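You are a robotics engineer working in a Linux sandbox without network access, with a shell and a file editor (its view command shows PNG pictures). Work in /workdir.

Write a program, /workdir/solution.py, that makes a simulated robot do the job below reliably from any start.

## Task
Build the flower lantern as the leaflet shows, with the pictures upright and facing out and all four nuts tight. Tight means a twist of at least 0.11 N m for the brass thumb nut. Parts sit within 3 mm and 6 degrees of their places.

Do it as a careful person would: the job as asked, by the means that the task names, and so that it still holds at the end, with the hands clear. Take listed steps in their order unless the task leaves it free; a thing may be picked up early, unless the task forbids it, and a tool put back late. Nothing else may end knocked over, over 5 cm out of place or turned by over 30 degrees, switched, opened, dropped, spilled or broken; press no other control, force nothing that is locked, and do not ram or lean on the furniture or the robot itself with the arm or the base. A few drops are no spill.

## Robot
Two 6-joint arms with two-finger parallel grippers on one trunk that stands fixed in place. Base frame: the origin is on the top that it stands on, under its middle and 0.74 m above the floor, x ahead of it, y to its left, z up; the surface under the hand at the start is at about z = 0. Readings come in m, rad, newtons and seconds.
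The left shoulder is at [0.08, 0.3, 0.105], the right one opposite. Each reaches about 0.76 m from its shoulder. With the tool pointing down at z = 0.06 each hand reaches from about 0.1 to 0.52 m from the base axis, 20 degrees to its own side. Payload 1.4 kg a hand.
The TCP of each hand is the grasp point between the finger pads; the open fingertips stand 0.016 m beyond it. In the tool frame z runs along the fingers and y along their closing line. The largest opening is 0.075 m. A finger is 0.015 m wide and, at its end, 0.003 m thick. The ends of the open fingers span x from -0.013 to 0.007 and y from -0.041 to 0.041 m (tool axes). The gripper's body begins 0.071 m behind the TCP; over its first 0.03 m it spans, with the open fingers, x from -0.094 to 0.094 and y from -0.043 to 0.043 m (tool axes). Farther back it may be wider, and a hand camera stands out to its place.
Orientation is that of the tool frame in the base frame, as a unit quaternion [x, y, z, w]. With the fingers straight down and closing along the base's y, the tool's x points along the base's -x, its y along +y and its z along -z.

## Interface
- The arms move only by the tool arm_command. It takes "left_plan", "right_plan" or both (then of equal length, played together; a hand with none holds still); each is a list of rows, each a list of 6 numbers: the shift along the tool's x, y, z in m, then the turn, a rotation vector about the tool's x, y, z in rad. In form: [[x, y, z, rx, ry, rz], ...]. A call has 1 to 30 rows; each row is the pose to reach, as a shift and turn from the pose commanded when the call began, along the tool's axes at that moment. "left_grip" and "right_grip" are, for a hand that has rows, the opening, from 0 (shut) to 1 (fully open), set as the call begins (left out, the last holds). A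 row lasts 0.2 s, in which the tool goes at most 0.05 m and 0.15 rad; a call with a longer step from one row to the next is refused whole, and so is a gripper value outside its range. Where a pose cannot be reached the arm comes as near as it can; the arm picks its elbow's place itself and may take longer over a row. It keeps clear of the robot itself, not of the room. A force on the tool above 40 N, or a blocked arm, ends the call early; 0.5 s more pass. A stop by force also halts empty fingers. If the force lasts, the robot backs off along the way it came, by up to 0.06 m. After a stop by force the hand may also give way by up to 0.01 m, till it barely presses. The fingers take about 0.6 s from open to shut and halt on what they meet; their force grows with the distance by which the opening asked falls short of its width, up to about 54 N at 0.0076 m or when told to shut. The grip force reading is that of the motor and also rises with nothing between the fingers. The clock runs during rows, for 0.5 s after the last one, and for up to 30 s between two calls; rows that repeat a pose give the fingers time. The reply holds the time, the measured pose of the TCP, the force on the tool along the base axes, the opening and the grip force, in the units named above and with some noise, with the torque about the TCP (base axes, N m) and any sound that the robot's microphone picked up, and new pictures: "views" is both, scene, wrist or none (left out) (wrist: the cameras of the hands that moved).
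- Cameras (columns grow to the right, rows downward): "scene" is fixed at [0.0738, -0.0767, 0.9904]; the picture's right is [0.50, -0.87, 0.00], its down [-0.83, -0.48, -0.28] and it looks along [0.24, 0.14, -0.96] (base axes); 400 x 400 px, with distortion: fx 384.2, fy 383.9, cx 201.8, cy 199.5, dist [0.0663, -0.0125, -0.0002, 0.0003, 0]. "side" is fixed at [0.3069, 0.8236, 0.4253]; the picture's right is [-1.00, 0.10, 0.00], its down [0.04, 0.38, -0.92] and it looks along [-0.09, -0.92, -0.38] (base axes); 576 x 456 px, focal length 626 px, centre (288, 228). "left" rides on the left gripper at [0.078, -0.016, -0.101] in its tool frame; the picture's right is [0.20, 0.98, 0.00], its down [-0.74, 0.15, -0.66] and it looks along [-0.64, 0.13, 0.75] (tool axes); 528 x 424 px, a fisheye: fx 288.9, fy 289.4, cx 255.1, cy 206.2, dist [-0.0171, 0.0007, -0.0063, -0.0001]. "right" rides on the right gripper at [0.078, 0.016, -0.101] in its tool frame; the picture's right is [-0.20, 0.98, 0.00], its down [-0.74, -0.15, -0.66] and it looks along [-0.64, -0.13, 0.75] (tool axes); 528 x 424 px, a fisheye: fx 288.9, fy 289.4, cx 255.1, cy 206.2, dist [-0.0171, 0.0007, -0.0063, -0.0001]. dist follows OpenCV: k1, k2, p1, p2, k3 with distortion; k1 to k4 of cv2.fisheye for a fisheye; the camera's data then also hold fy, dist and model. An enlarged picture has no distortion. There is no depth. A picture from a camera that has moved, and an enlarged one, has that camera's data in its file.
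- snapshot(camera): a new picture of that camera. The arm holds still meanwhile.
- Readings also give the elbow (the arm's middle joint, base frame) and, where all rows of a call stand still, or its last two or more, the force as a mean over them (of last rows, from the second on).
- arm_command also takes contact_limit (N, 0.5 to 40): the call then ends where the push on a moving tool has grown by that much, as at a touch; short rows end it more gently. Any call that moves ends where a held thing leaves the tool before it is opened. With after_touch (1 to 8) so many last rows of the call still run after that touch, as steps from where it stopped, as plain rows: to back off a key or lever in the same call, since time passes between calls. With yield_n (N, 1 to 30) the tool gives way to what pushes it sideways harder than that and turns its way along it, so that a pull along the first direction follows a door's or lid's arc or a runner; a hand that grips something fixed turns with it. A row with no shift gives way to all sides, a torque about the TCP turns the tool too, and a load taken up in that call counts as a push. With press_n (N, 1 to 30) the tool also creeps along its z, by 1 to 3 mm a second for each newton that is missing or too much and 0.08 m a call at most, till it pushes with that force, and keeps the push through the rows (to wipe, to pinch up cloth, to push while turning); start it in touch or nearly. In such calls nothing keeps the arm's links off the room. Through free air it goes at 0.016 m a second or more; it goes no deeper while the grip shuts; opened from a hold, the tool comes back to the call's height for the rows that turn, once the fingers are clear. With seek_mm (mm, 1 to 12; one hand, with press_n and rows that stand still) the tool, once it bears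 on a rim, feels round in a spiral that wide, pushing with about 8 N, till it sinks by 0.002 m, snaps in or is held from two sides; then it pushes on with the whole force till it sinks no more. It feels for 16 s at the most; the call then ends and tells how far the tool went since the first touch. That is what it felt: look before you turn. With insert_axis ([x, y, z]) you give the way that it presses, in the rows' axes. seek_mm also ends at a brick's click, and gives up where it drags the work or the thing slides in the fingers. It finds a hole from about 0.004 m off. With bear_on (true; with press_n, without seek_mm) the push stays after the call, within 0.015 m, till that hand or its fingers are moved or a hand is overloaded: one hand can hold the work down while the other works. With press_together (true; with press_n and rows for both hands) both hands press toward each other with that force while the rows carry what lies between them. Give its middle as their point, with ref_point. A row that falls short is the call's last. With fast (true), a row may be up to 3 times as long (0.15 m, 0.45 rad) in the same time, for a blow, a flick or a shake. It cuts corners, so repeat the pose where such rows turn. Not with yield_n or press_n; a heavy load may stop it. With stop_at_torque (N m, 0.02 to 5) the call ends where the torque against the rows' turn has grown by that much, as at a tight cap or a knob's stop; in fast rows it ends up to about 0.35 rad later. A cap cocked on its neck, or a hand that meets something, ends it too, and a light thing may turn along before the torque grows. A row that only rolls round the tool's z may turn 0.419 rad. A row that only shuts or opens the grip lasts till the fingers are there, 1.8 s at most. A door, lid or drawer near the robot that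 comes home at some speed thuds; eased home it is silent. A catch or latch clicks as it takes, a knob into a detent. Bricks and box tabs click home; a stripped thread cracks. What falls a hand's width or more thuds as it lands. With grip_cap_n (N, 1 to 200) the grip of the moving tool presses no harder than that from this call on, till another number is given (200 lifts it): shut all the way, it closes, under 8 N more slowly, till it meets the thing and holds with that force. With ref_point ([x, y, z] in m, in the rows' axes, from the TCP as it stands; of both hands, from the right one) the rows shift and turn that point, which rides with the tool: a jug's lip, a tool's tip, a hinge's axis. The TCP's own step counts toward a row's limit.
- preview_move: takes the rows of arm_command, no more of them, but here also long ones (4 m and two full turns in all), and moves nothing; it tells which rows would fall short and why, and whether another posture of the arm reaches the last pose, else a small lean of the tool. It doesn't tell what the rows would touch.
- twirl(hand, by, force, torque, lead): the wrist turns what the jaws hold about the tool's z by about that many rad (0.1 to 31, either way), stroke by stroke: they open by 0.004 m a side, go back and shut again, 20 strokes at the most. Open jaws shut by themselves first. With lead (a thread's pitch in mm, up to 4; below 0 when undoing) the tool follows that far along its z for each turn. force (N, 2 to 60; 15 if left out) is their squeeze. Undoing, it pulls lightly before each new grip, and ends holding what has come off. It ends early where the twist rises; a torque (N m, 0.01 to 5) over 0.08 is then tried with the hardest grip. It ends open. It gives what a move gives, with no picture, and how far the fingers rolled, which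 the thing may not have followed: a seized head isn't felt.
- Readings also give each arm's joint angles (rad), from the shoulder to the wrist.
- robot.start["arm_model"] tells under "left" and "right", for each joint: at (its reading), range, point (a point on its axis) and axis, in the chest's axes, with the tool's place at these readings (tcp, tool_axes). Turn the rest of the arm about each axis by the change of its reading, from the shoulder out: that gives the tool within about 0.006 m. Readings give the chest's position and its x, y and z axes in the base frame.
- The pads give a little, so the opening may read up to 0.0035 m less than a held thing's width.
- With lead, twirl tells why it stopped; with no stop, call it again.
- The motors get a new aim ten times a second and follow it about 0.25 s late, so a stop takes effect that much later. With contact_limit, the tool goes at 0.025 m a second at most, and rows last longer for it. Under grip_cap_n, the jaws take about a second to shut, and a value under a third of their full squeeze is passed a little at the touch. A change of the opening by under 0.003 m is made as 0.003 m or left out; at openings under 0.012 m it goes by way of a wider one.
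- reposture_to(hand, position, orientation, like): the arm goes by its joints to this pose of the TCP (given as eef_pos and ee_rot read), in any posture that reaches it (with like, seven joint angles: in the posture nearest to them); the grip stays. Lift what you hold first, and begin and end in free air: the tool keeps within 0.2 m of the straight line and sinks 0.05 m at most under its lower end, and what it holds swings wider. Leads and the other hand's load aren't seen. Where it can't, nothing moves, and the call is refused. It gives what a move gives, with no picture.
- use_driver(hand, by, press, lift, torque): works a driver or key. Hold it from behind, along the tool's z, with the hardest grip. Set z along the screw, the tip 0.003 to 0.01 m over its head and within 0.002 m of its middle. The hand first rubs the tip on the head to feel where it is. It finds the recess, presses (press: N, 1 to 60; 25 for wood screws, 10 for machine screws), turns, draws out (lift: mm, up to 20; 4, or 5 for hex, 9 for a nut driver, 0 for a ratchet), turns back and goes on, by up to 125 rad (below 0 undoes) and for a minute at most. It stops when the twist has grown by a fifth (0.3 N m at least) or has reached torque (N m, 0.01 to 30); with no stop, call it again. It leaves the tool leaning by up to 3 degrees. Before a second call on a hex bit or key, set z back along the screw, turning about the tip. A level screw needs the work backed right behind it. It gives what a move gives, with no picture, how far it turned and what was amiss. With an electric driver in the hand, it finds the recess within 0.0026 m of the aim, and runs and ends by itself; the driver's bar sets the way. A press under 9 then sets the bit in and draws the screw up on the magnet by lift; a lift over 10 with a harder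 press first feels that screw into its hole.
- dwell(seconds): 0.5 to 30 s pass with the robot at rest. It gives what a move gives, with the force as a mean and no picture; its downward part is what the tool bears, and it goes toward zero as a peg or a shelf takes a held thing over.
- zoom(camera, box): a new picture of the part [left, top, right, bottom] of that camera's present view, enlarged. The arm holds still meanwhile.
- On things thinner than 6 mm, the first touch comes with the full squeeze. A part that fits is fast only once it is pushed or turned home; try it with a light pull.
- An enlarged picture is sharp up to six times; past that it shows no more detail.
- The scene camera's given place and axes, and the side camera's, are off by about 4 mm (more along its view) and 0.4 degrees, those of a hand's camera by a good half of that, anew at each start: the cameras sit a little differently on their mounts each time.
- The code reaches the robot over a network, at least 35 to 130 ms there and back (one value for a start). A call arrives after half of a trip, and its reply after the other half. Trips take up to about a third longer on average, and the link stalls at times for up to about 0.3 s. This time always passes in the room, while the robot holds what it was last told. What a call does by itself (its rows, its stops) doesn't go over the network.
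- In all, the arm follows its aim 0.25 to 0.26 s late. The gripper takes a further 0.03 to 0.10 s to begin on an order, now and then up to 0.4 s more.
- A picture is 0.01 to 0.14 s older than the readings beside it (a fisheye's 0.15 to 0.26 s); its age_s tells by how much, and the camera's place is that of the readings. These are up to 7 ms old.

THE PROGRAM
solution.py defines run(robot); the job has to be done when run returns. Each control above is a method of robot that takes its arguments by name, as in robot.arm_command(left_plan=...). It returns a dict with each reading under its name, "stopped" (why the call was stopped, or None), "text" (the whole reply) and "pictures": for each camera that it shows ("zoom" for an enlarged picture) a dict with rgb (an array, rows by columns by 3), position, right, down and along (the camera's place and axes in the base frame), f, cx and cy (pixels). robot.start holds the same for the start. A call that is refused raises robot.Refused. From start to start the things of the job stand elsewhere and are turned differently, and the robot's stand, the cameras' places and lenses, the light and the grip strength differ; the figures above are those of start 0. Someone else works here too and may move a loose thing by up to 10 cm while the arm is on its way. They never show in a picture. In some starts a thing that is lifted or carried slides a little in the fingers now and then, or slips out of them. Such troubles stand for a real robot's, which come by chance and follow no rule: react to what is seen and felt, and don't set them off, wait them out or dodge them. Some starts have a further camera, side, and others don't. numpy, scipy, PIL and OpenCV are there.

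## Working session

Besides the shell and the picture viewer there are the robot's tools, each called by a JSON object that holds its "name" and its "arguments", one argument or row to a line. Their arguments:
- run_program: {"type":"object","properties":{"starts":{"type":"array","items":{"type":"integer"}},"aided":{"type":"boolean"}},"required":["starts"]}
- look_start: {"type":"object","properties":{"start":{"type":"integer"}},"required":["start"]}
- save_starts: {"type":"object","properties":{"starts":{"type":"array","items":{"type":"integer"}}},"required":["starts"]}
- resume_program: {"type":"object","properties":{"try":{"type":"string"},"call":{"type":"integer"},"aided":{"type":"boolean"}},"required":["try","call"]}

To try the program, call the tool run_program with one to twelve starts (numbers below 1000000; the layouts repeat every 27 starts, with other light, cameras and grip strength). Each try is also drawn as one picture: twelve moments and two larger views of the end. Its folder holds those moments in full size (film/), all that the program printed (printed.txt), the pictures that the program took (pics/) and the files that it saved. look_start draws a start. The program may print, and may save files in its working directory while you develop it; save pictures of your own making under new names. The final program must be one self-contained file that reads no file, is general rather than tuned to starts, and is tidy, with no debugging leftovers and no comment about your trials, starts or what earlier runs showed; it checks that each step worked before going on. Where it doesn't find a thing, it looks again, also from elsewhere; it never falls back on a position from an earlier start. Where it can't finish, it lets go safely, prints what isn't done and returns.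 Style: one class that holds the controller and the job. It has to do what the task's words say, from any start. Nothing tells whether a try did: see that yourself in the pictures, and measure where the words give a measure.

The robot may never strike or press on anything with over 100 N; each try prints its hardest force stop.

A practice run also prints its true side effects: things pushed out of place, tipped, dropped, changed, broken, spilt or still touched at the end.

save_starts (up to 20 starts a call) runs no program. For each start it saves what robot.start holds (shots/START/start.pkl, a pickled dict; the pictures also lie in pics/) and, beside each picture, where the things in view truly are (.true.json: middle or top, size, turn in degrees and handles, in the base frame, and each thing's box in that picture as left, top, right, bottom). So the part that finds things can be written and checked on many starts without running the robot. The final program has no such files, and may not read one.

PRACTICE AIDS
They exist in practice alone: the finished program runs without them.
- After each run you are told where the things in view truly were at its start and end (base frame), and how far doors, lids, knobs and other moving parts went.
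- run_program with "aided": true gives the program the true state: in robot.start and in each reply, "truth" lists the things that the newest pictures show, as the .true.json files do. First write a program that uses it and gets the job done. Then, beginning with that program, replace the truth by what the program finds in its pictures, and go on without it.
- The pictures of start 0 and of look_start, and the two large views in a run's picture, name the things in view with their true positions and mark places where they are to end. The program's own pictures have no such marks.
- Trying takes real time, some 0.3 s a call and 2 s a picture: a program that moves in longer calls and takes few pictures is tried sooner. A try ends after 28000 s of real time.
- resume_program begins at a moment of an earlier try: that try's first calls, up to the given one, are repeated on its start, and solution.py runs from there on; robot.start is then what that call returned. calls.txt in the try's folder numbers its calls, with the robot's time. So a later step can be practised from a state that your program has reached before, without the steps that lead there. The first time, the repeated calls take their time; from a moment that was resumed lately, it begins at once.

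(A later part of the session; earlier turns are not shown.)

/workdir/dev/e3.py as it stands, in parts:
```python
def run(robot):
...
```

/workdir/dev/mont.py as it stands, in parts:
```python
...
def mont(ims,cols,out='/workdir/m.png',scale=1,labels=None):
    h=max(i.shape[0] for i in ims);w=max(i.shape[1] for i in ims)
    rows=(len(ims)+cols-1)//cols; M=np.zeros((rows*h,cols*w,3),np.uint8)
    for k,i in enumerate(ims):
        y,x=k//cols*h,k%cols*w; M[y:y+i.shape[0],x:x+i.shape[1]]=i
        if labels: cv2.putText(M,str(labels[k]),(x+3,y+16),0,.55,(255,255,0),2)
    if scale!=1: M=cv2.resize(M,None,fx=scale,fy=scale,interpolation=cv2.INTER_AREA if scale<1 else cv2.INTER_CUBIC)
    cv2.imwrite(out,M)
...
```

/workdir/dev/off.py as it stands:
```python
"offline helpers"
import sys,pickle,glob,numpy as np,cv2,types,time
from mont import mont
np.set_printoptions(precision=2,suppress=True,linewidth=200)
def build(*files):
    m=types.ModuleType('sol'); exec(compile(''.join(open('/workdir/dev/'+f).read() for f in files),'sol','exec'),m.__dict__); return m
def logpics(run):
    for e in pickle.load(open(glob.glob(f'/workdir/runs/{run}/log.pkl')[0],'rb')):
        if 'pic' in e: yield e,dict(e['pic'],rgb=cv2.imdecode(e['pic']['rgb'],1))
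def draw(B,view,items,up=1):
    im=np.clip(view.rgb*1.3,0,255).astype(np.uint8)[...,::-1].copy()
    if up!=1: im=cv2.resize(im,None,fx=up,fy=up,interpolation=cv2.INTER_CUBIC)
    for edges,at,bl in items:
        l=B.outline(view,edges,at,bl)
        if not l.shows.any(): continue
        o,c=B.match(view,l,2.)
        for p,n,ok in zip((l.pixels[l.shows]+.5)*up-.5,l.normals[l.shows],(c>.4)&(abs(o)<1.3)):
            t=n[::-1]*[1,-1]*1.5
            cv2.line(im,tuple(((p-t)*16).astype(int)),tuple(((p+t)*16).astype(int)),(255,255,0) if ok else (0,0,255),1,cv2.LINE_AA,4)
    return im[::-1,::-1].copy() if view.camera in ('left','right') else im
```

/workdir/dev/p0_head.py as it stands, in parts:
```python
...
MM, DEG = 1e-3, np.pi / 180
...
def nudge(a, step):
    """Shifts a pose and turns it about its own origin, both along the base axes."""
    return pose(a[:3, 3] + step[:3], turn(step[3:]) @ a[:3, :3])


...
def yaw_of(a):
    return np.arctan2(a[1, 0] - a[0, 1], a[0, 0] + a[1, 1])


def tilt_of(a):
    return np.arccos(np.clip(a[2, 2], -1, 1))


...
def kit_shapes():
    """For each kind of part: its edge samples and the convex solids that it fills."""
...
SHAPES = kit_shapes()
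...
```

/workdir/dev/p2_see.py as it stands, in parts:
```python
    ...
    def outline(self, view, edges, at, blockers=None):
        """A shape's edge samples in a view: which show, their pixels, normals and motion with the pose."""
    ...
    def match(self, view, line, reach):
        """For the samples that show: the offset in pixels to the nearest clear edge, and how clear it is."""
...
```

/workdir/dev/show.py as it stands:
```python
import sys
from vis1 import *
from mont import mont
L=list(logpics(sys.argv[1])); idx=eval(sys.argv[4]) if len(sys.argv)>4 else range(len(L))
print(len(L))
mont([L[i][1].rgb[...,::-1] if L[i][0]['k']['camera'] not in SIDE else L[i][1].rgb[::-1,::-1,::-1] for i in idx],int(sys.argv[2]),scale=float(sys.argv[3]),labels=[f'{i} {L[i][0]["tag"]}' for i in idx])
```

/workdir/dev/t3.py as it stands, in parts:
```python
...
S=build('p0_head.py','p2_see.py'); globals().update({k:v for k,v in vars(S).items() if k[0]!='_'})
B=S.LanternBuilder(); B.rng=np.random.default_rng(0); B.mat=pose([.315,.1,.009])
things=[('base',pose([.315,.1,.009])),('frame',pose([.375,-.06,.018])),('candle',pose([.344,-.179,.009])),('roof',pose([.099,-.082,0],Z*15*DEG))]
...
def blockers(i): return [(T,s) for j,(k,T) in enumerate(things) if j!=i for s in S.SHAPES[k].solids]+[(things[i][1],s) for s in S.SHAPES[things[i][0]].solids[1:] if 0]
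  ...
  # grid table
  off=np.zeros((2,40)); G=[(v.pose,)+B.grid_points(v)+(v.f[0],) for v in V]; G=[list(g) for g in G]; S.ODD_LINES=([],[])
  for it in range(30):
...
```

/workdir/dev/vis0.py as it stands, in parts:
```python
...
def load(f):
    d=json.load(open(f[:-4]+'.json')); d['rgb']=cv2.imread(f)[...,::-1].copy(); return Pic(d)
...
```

View /workdir/m2.png

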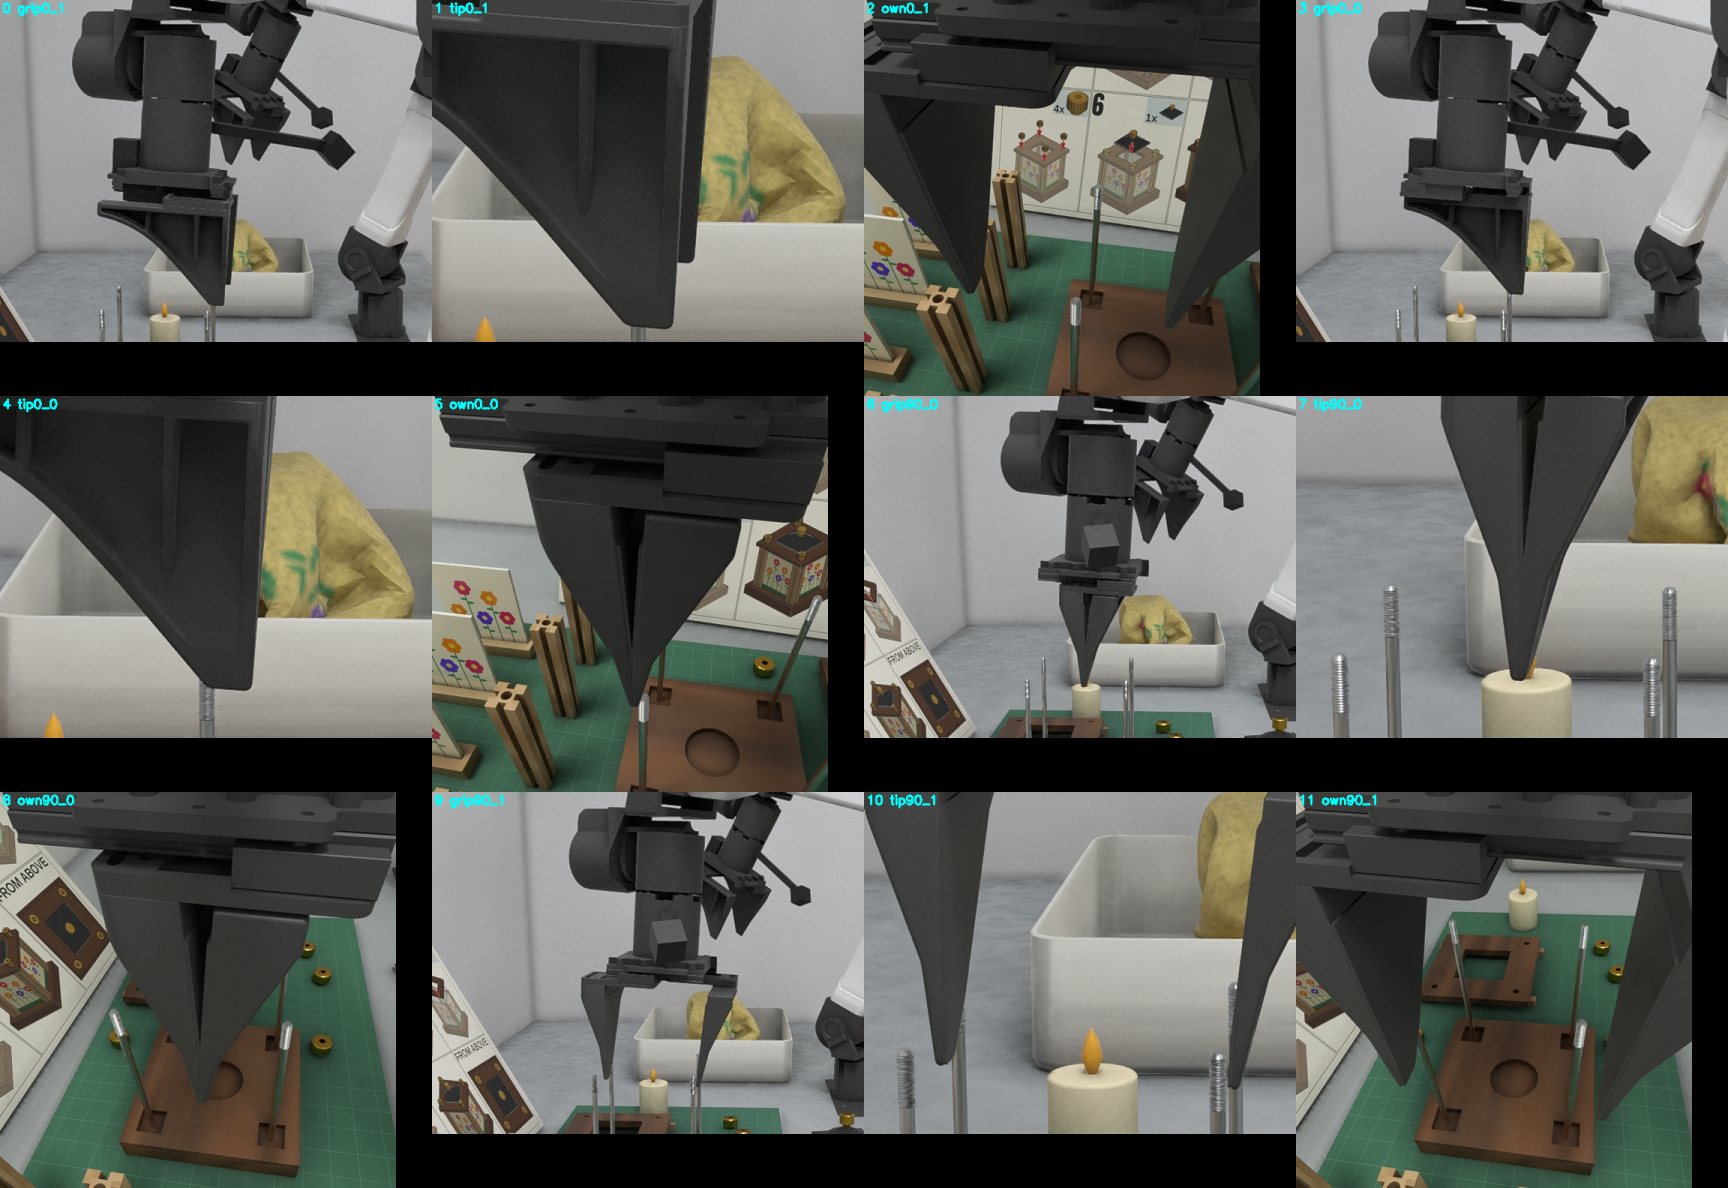

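View /workdir/m3.png

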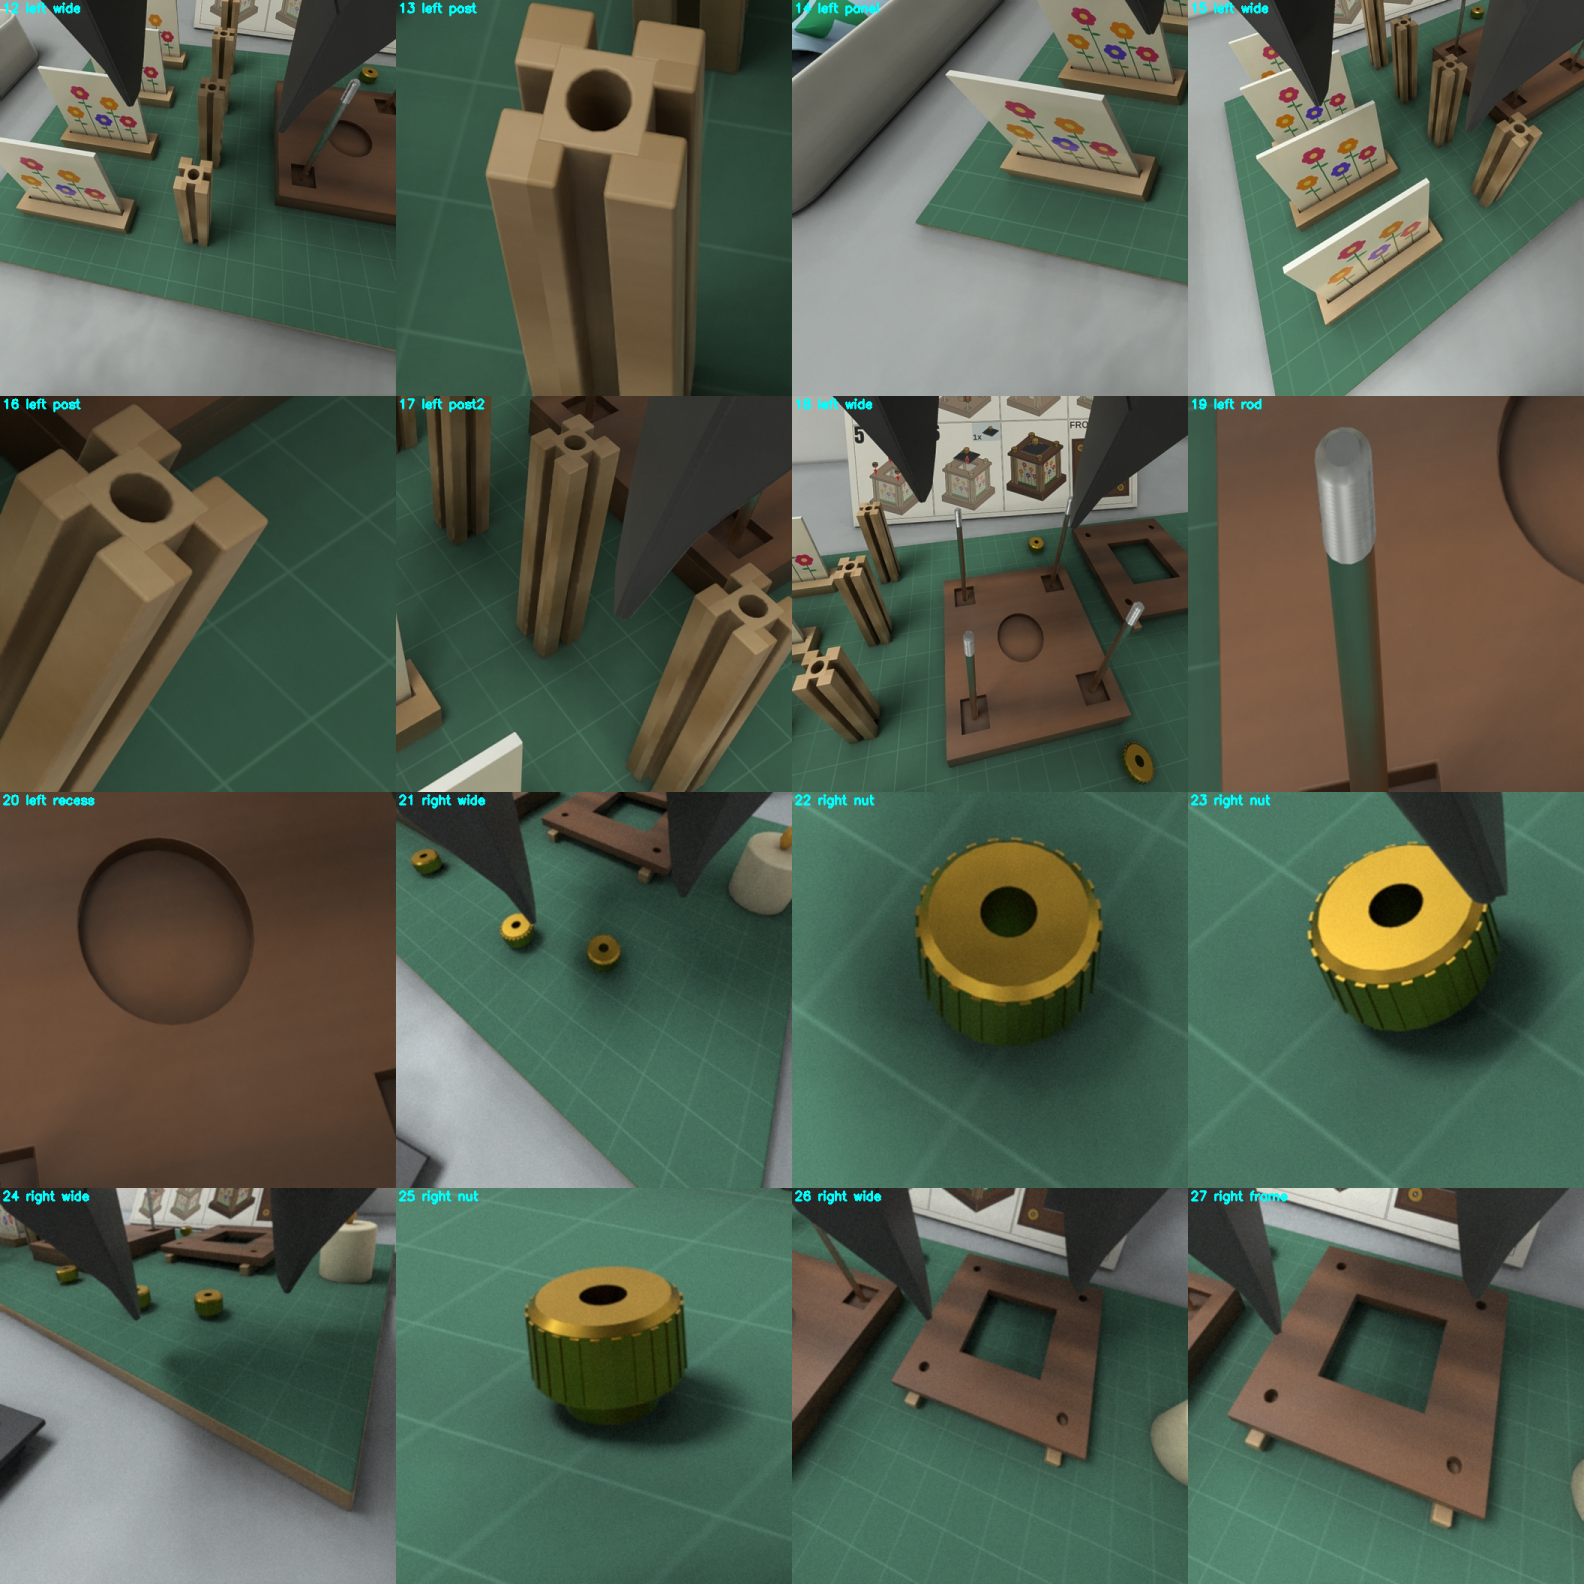

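View /workdir/m.png

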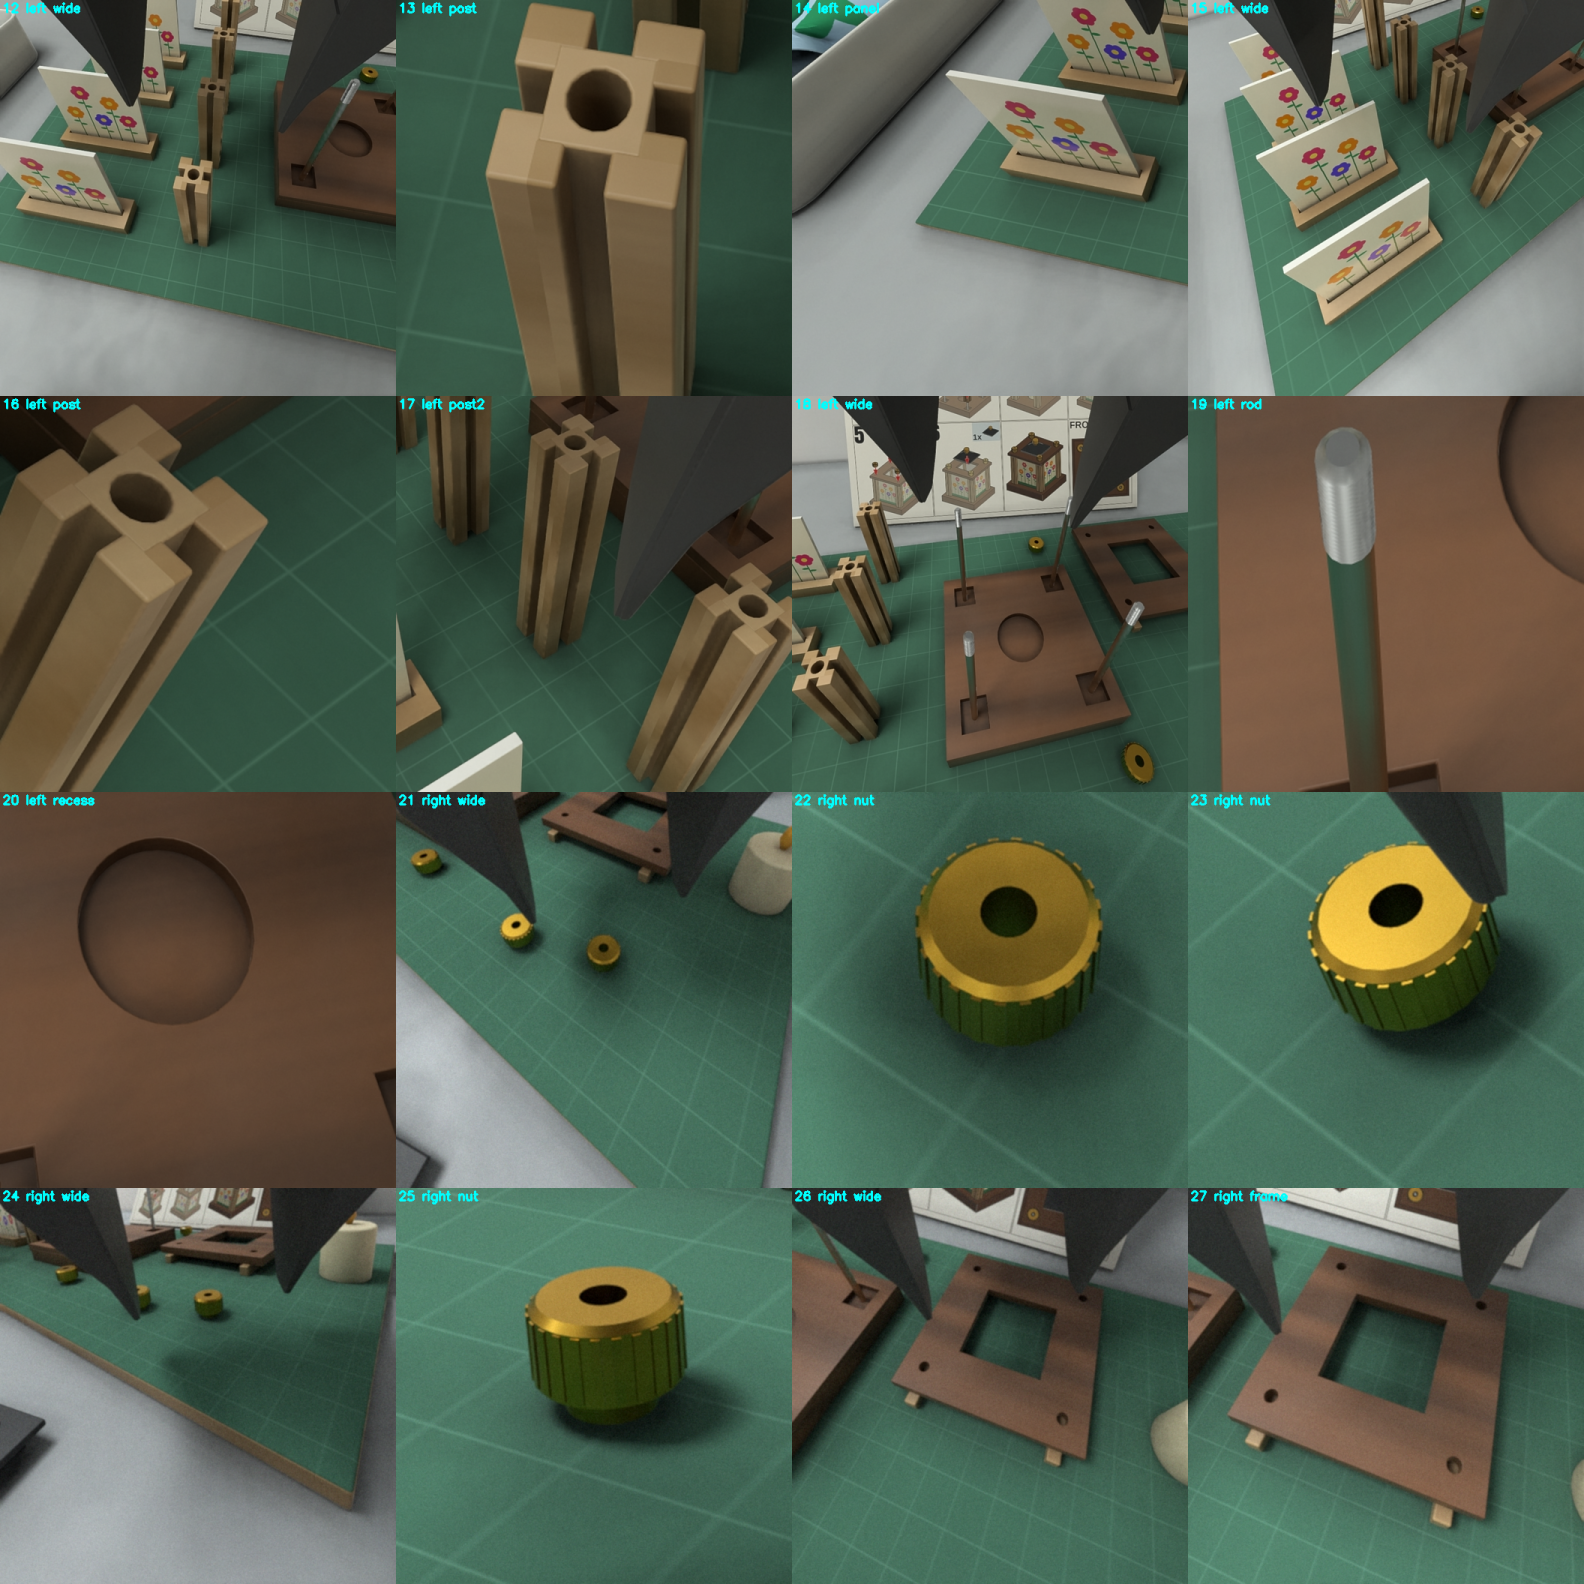

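```bash
cd /workdir/dev; python3 show.py '007*' 4 0.75 'range(28,43)'; time python3 t3.py | tail -4
```

```text
43
scene [ 1.51 -9.06  0.61] [-0.05  0.12 -0.4 ] 1.0 [0.84 0.96 0.44] 0.13
scene [ 2.04 -9.61  0.45] [-0.02  0.15 -0.4 ] 0.99 [1.04 1.13 0.72] 0.11
{-7: 0.02, -6: 0.01, -5: -0.0, -4: -0.01, -3: 0.0, -2: 0.03, -1: -0.43, 0: 0.02, 1: 0.02, 2: 0.0, 3: 0.0, 4: 0.01, 5: 0.02, 6: -0.46}
{-16: -0.13, -15: -0.38, -14: -0.34, -13: -0.06, -12: -0.0, -11: 0.02, -10: 0.06, -9: 0.08, -8: 0.13, -7: 0.14, -6: 0.17, -5: 0.22, -4: 0.23, -3: 0.14, -2: -0.44, -1: -0.28, 0: 0.1, 1: -0.34, 2: 0.09, 3: -0.39, 4: 0.07, 5: 0.06, 6: 0.03, 7: -0.0, 8: -0.46, 9: -0.03, 10: -0.04, 11: -0.07, 12: -0.12, 13: -0.34, 14: -0.34, 15: -0.3}
real	0m30.320s
user	0m41.617s
sys	0m3.335s
```

View /workdir/m.png

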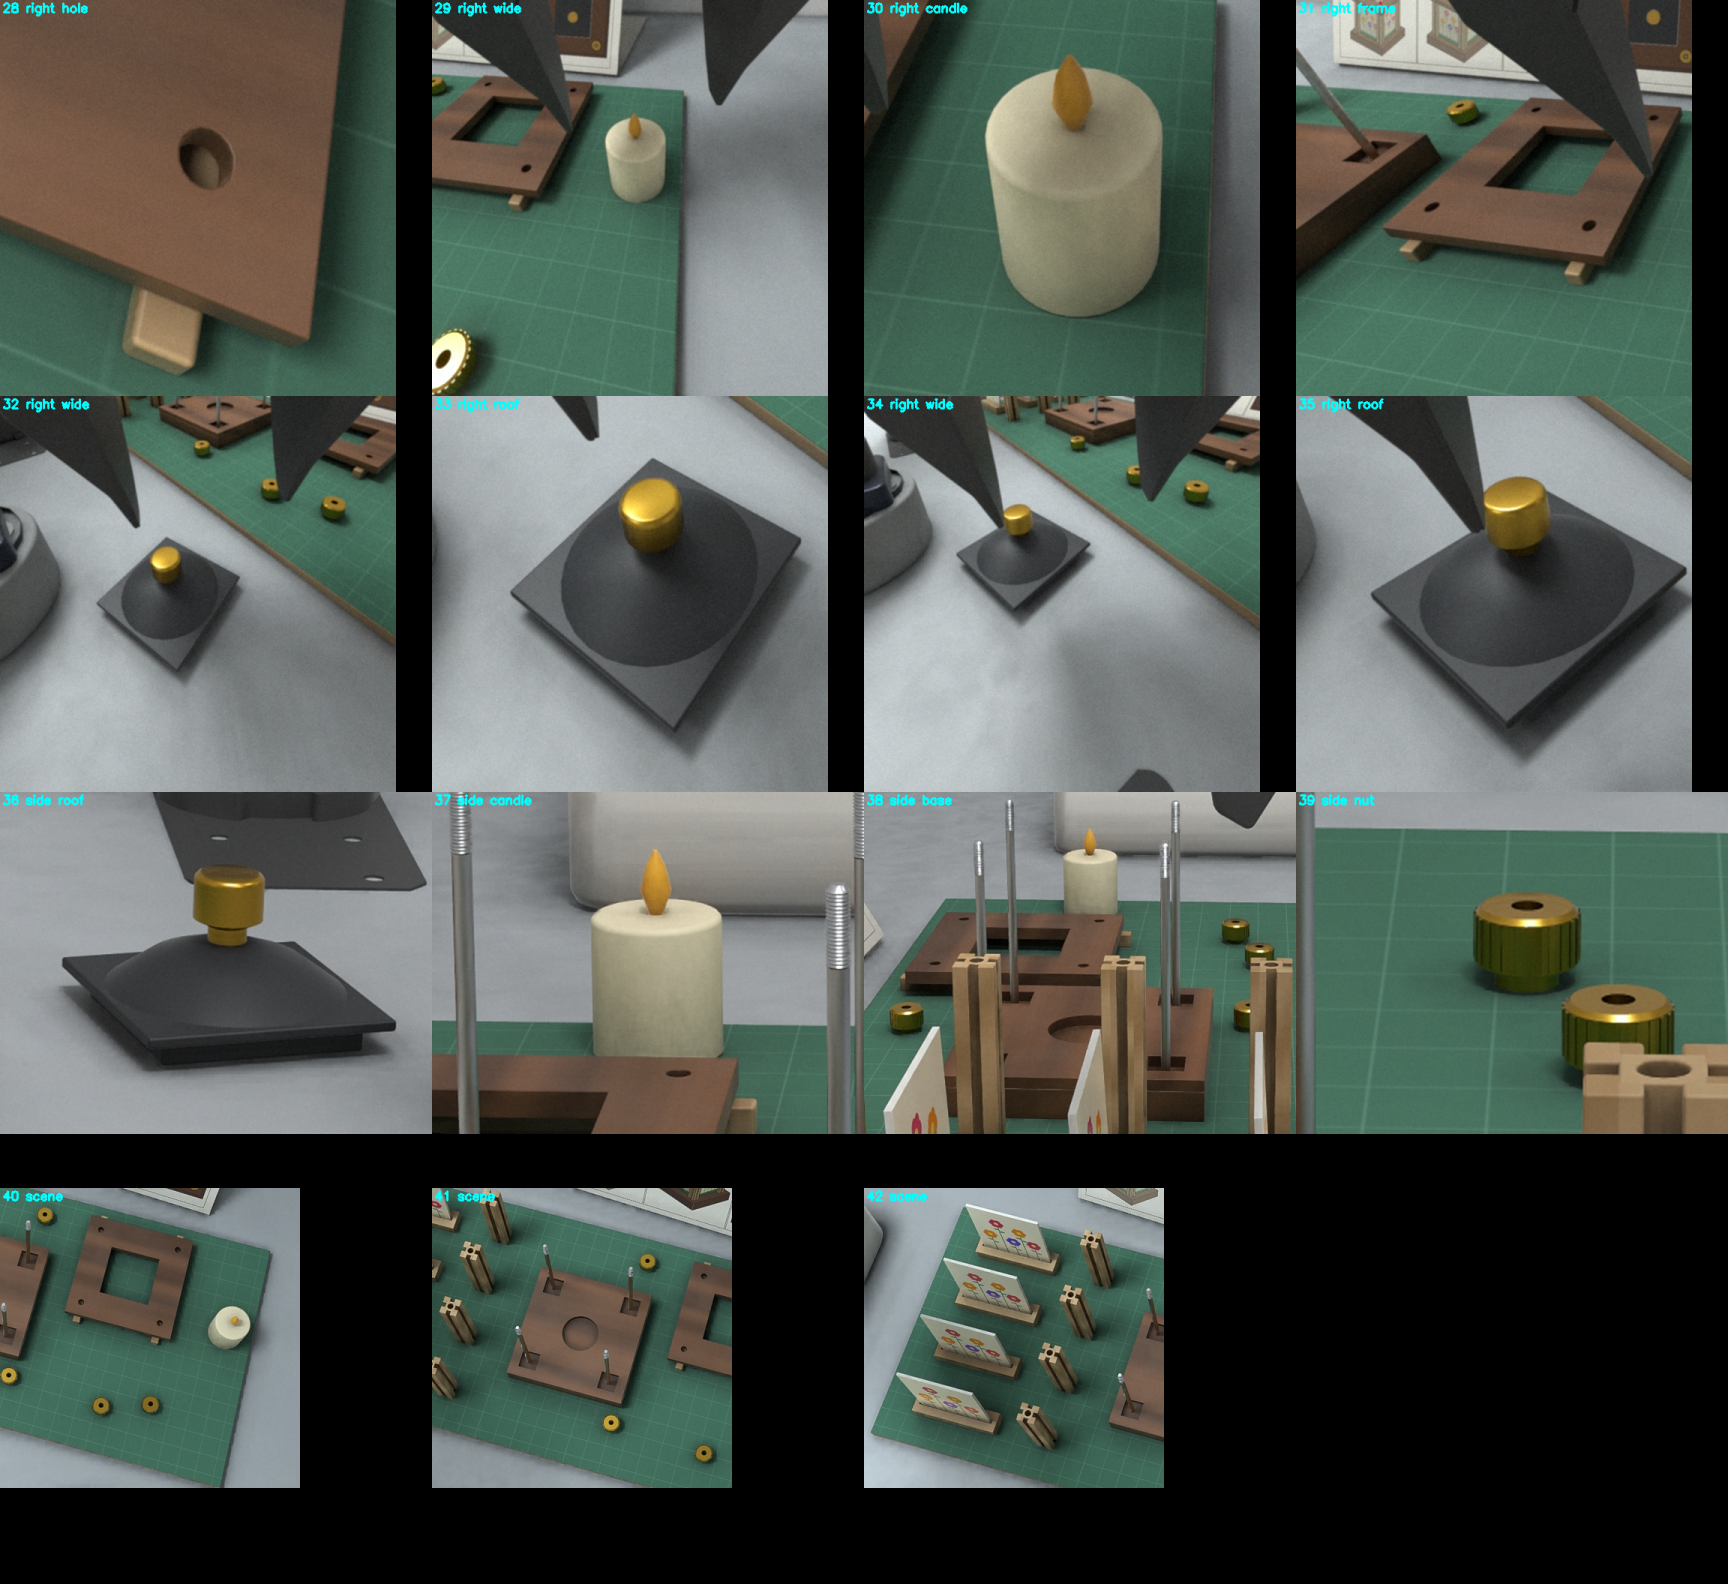

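```bash
cd /workdir/dev; sed -i 's/^ODD_LINES = .*/ODD_LINES = ([-1, 6], [-15, -14, -2, -1, 1, 3, 8, 13, 14])/' p0_head.py; sed -i 's/; S.ODD_LINES=(\[\],\[\])//' t3.py
cat >> t3.py <<'E'
  pickle.dump([dict(vars(v),rgb=v.rgb.astype(np.float16),g=None,info=v.g.information,pose=g[0]) for v,g in zip(V,G)],open('/tmp/views.pkl','wb'))
E
time python3 t3.py | tail -2
cat > t4.py <<'E'
from t3 import *
V=[types.SimpleNamespace(**dict(d,rgb=d['rgb'].astype(np.float32))) for d in pickle.load(open('/tmp/views.pkl','rb'))]
V=[v for v in V if v.sd[:3].max()<.0006 and v.camera!='scene']
print(len(V),[(v.run[:3],v.tag,round(v.sd[:3].max()*1e3,2)) for v in V])
def dimfit(kind,names,rounds=8):
    idx=[i for i,(k,T) in enumerate(things) if k==kind]
    for rd in range(rounds):
        E=S.kit_shapes()[kind].edges; dE=[]
        for n in names:
            setattr(S,n,getattr(S,n)+1e-6); dE.append(S.kit_shapes()[kind].edges); setattr(S,n,getattr(S,n)-1e-6)
        N=6*len(idx)+len(names); H=np.zeros((N,N)); g=np.zeros(N); H[np.arange(N),np.arange(N)]=1/.003**2; sh=[]
        for a,i in enumerate(idx):
            if kind!='panel': H[6*a+2,6*a+2]=H[6*a+3,6*a+3]=H[6*a+4,6*a+4]=1e14
            else: H[6*a+2,6*a+2]=1e6
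            H[6*a+5,6*a+5]=1e3
            if kind=='frame': H[6*a+2,6*a+2]=1e6
            if kind=='panel': H[6*a+3,6*a+3]=H[6*a+4,6*a+4]=1e3
            for v in V:
                l=B.outline(v,E,things[i][1],blockers(i))
                if l.shows.sum()<5: continue
                reach=[6,5,4,3][rd] if rd<4 else 2.5
                reach*=max(1,np.median(l.scale[l.shows])/4000) if rd<5 else 1
                o,c=B.match(v,l,reach); n=l.normals[l.shows]
                J=np.zeros((len(o),N)); J[:,6*a:6*a+6]=(n[:,None]@l.motion[l.shows])[:,0]
                for j,e in enumerate(dE): J[:,6*len(idx)+j]=((B.outline(v,e,things[i][1]).pixels-l.pixels)[l.shows]*n).sum(1)/1e-6
                noise=np.hypot(.35,.12e-3*l.scale[l.shows]); W=c**2/(1+(o/(.75*reach*noise))**2)**2/noise**2
                H+=J.T@(J*W[:,None]); g+=J.T@(W*o); sh.append(np.mean((c>.4)&(abs(o)<.4+1.6*noise)))
        d=np.linalg.solve(H,g); sd=np.sqrt(np.diag(np.linalg.inv(H)))
        for a,i in enumerate(idx): things[i]=(kind,nudge(things[i][1],d[6*a:6*a+6]))
        for j,n in enumerate(names): setattr(S,n,getattr(S,n)+d[6*len(idx)+j])
    print(kind,len(sh),round(np.mean(sh),2),{n:(round(getattr(S,n)*1e3,2),round(float(s)*1e3,2)) for n,s in zip(names,sd[6*len(idx):].tolist())})
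    for i in idx: print('   ',things[i][1][:3,3]*1e3,round(yaw_of(things[i][1])/DEG,2),round(tilt_of(things[i][1])/DEG,2))
    S.SHAPES=S.kit_shapes()
if __name__=='__main__':
    dimfit('base','BASE PLATE POCKET RECESS SPAN ROD ROD_TOP'.split())
    dimfit('post','POST POST_H GROOVE CORE BORE'.split())
    dimfit('panel','PANEL PANEL_T PANEL_H'.split())
    dimfit('frame','FRAME FRAME_T WINDOW HOLE'.split())
    dimfit('nut','NUT NUT_H NUT_FLAT NUT_CH COLLAR_H NUT_BORE'.split())
    dimfit('candle','CANDLE CANDLE_H'.split())
    dimfit('roof','ROOF EAVES LIP_H KNOB ROOF_H'.split())
    ims=[draw(B,v,[(S.SHAPES[k].edges,T,blockers(i)) for i,(k,T) in enumerate(things)]) for v in V if v.run=='007*'][:12]
    mont(ims,4,scale=.9)
E
time python3 t4.py | sed 's/np.float64//g'
```

```text
{-7: 0.01, -6: -0.0, -5: -0.01, -4: -0.02, -3: -0.01, -2: 0.01, -1: 0.04, 0: 0.01, 1: 0.0, 2: -0.01, 3: -0.01, 4: -0.01, 5: 0.0, 6: 0.0}
{-16: -0.21, -15: 0.02, -14: 0.06, -13: -0.14, -12: -0.08, -11: -0.07, -10: -0.03, -9: -0.0, -8: 0.05, -7: 0.05, -6: 0.08, -5: 0.13, -4: 0.14, -3: 0.05, -2: -0.06, -1: 0.12, 0: 0.01, 1: 0.07, 2: 0.01, 3: 0.01, 4: -0.02, 5: -0.03, 6: -0.07, 7: -0.1, 8: -0.07, 9: -0.13, 10: -0.14, 11: -0.17, 12: -0.22, 13: 0.04, 14: 0.04, 15: -0.41}
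112 [('007', 'left wide', (0.26)), ('007', 'left wide', (0.17)), ('007', 'left post2', (0.37)), ('007', 'left wide', (0.25)), ('007', 'right wide', (0.12)), ('007', 'right wide', (0.15)), ('007', 'right nut', (0.28)), ('007', 'right wide', (0.18)), ('007', 'right frame', (0.18)), ('007', 'right wide', (0.25)), ('007', 'right candle', (0.28)), ('007', 'right frame', (0.19)), ('007', 'right wide', (0.42)), ('005', 'left', (0.3)), ('005', 'left', (0.48)), ('005', 'left', (0.18)), ('005', 'left', (0.15)), ('005', 'left', (0.26)), ('005', 'left', (0.34)), ('005', 'left', (0.5)), ('005', 'left', (0.41)), ('005', 'left', (0.31)), ('005', 'left', (0.16)), ('005', 'left', (0.32)), ('005', 'left', (0.17)), ('005', 'left', (0.33)), ('005', 'left', (0.14)), ('005', 'left', (0.19)), ('005', 'left', (0.25)), ('005', 'left', (0.59)), ('005', 'left', (0.36)), ('005', 'left', (0.19)), ('005', 'left', (0.29)), ('005', 'left', (0.14)), ('005', 'left', (0.52)), ('005', 'left', (0.15)), ('005', 'left', (0.41)), ('005', 'right', (0.27)), ('005', 'right', (0.27)), ('005', 'right', (0.39)), ('005', 'right', (0.34)), ('005', 'right', (0.29)), ('005', 'right', (0.26)), ('005', 'right', (0.24)), ('005', 'right', (0.48)), ('005', 'right', (0.24)), ('005', 'right', (0.49)), ('005', 'right', (0.37)), ('005', 'right', (0.31)), ('005', 'right', (0.29)), ('005', 'right', (0.21)), ('005', 'right', (0.23)), ('005', 'right', (0.25)), ('005', 'right', (0.28)), ('005', 'right', (0.24)), ('005', 'right', (0.29)), ('005', 'right', (0.4)), ('005', 'right', (0.31)), ('005', 'right', (0.27)), ('005', 'right', (0.39)), ('005', 'right', (0.48)), ('005', 'right', (0.23)), ('005', 'left', (0.3)), ('005', 'left', (0.51)), ('005', 'left', (0.2)), ('005', 'left', (0.17)), ('005', 'left', (0.27)), ('005', 'left', (0.37)),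 ('005', 'left', (0.53)), ('005', 'left', (0.42)), ('005', 'left', (0.37)), ('005', 'left', (0.17)), ('005', 'left', (0.3)), ('005', 'left', (0.19)), ('005', 'left', (0.35)), ('005', 'left', (0.16)), ('005', 'left', (0.21)), ('005', 'left', (0.27)), ('005', 'left', (0.6)), ('005', 'left', (0.35)), ('005', 'left', (0.2)), ('005', 'left', (0.31)), ('005', 'left', (0.16)), ('005', 'left', (0.5)), ('005', 'left', (0.17)), ('005', 'left', (0.45)), ('005', 'right', (0.19)), ('005', 'right', (0.2)), ('005', 'right', (0.29)), ('005', 'right', (0.24)), ('005', 'right', (0.17)), ('005', 'right', (0.15)), ('005', 'right', (0.18)), ('005', 'right', (0.45)), ('005', 'right', (0.18)), ('005', 'right', (0.37)), ('005', 'right', (0.28)), ('005', 'right', (0.22)), ('005', 'right', (0.23)), ('005', 'right', (0.15)), ('005', 'right', (0.19)), ('005', 'right', (0.16)), ('005', 'right', (0.18)), ('005', 'right', (0.17)), ('005', 'right', (0.26)), ('005', 'right', (0.54)), ('005', 'right', (0.28)), ('005', 'right', (0.23)), ('005', 'right', (0.22)), ('005', 'right', (0.2)), ('005', 'right', (0.42)), ('005', 'right', (0.14))]
base 109 0.26 {'BASE': ((130.03), 0.01), 'PLATE': ((21.84), 0.01), 'POCKET': ((19.27), 0.02), 'RECESS': ((18.75), 0.04), 'SPAN': ((90.09), 0.01), 'ROD': ((2.81), 0.01), 'ROD_TOP': ((135.24), 0.04)}
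    [314.79  99.7    9.  ] -0.01 0.0
post 298 0.28 {'POST': ((17.37), 0.01), 'POST_H': ((102.26), 0.01), 'GROOVE': ((3.32), 0.01), 'CORE': ((11.29), 0.03), 'BORE': ((3.28), 0.02)}
    [218.77 224.19   9.  ] 1.31 0.0
    [282.4  224.14   9.  ] -0.85 0.0
    [346.31 224.08   9.  ] -2.21 0.0
    [410.03 224.6    9.  ] -0.86 0.0
panel 213 0.27 {'PANEL': ((78.26), 0.08), 'PANEL_T': ((3.2), 0.01), 'PANEL_H': ((95.69), 0.07)}
    [221.15 325.54   8.18] 90.29 1.7
    [283.3  325.39   7.86] 90.31 2.87
    [350.39 325.95   8.06] 90.25 0.91
    [412.58 325.95   8.05] 91.78 2.3
frame 98 0.29 {'FRAME': ((120.34), 0.02), 'FRAME_T': ((7.65), 0.02), 'WINDOW': ((55.92), 0.02), 'HOLE': ((5.57), 0.03)}
    [374.99 -60.13  17.87] -0.0 0.0
nut 251 0.1 {'NUT': ((7.55), 0.02), 'NUT_H': ((13.82), 0.03), 'NUT_FLAT': ((7.6), 0.02), 'NUT_CH': ((13.71), 0.03), 'COLLAR_H': ((2.41), 0.05), 'NUT_BORE': ((2.08), 0.02)}
    [423.6   51.82   9.  ] 8.42 0.0
    [ 240.1 -116.3    9. ] 8.85 0.0
    [228.99  39.72   9.  ] 5.22 0.0
    [223.36 -65.26   9.  ] 10.57 0.0
candle 50 0.11 {'CANDLE': ((19.39), 0.03), 'CANDLE_H': ((39.99), 0.06)}
    [ 344.57 -177.93    9.  ] 7.03 0.0
roof 15 0.12 {'ROOF': ((64.92), 0.09), 'EAVES': ((7.28), 0.09), 'LIP_H': ((4.31), 0.19), 'KNOB': ((9.02), 0.12), 'ROOF_H': ((44.09), 0.37)}
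    [ 98.1  -83.38  -0.  ] 15.52 0.0
real	0m29.898s
user	0m40.547s
sys	0m3.805s

real	1m18.629s
user	1m18.224s
sys	0m0.670s
```

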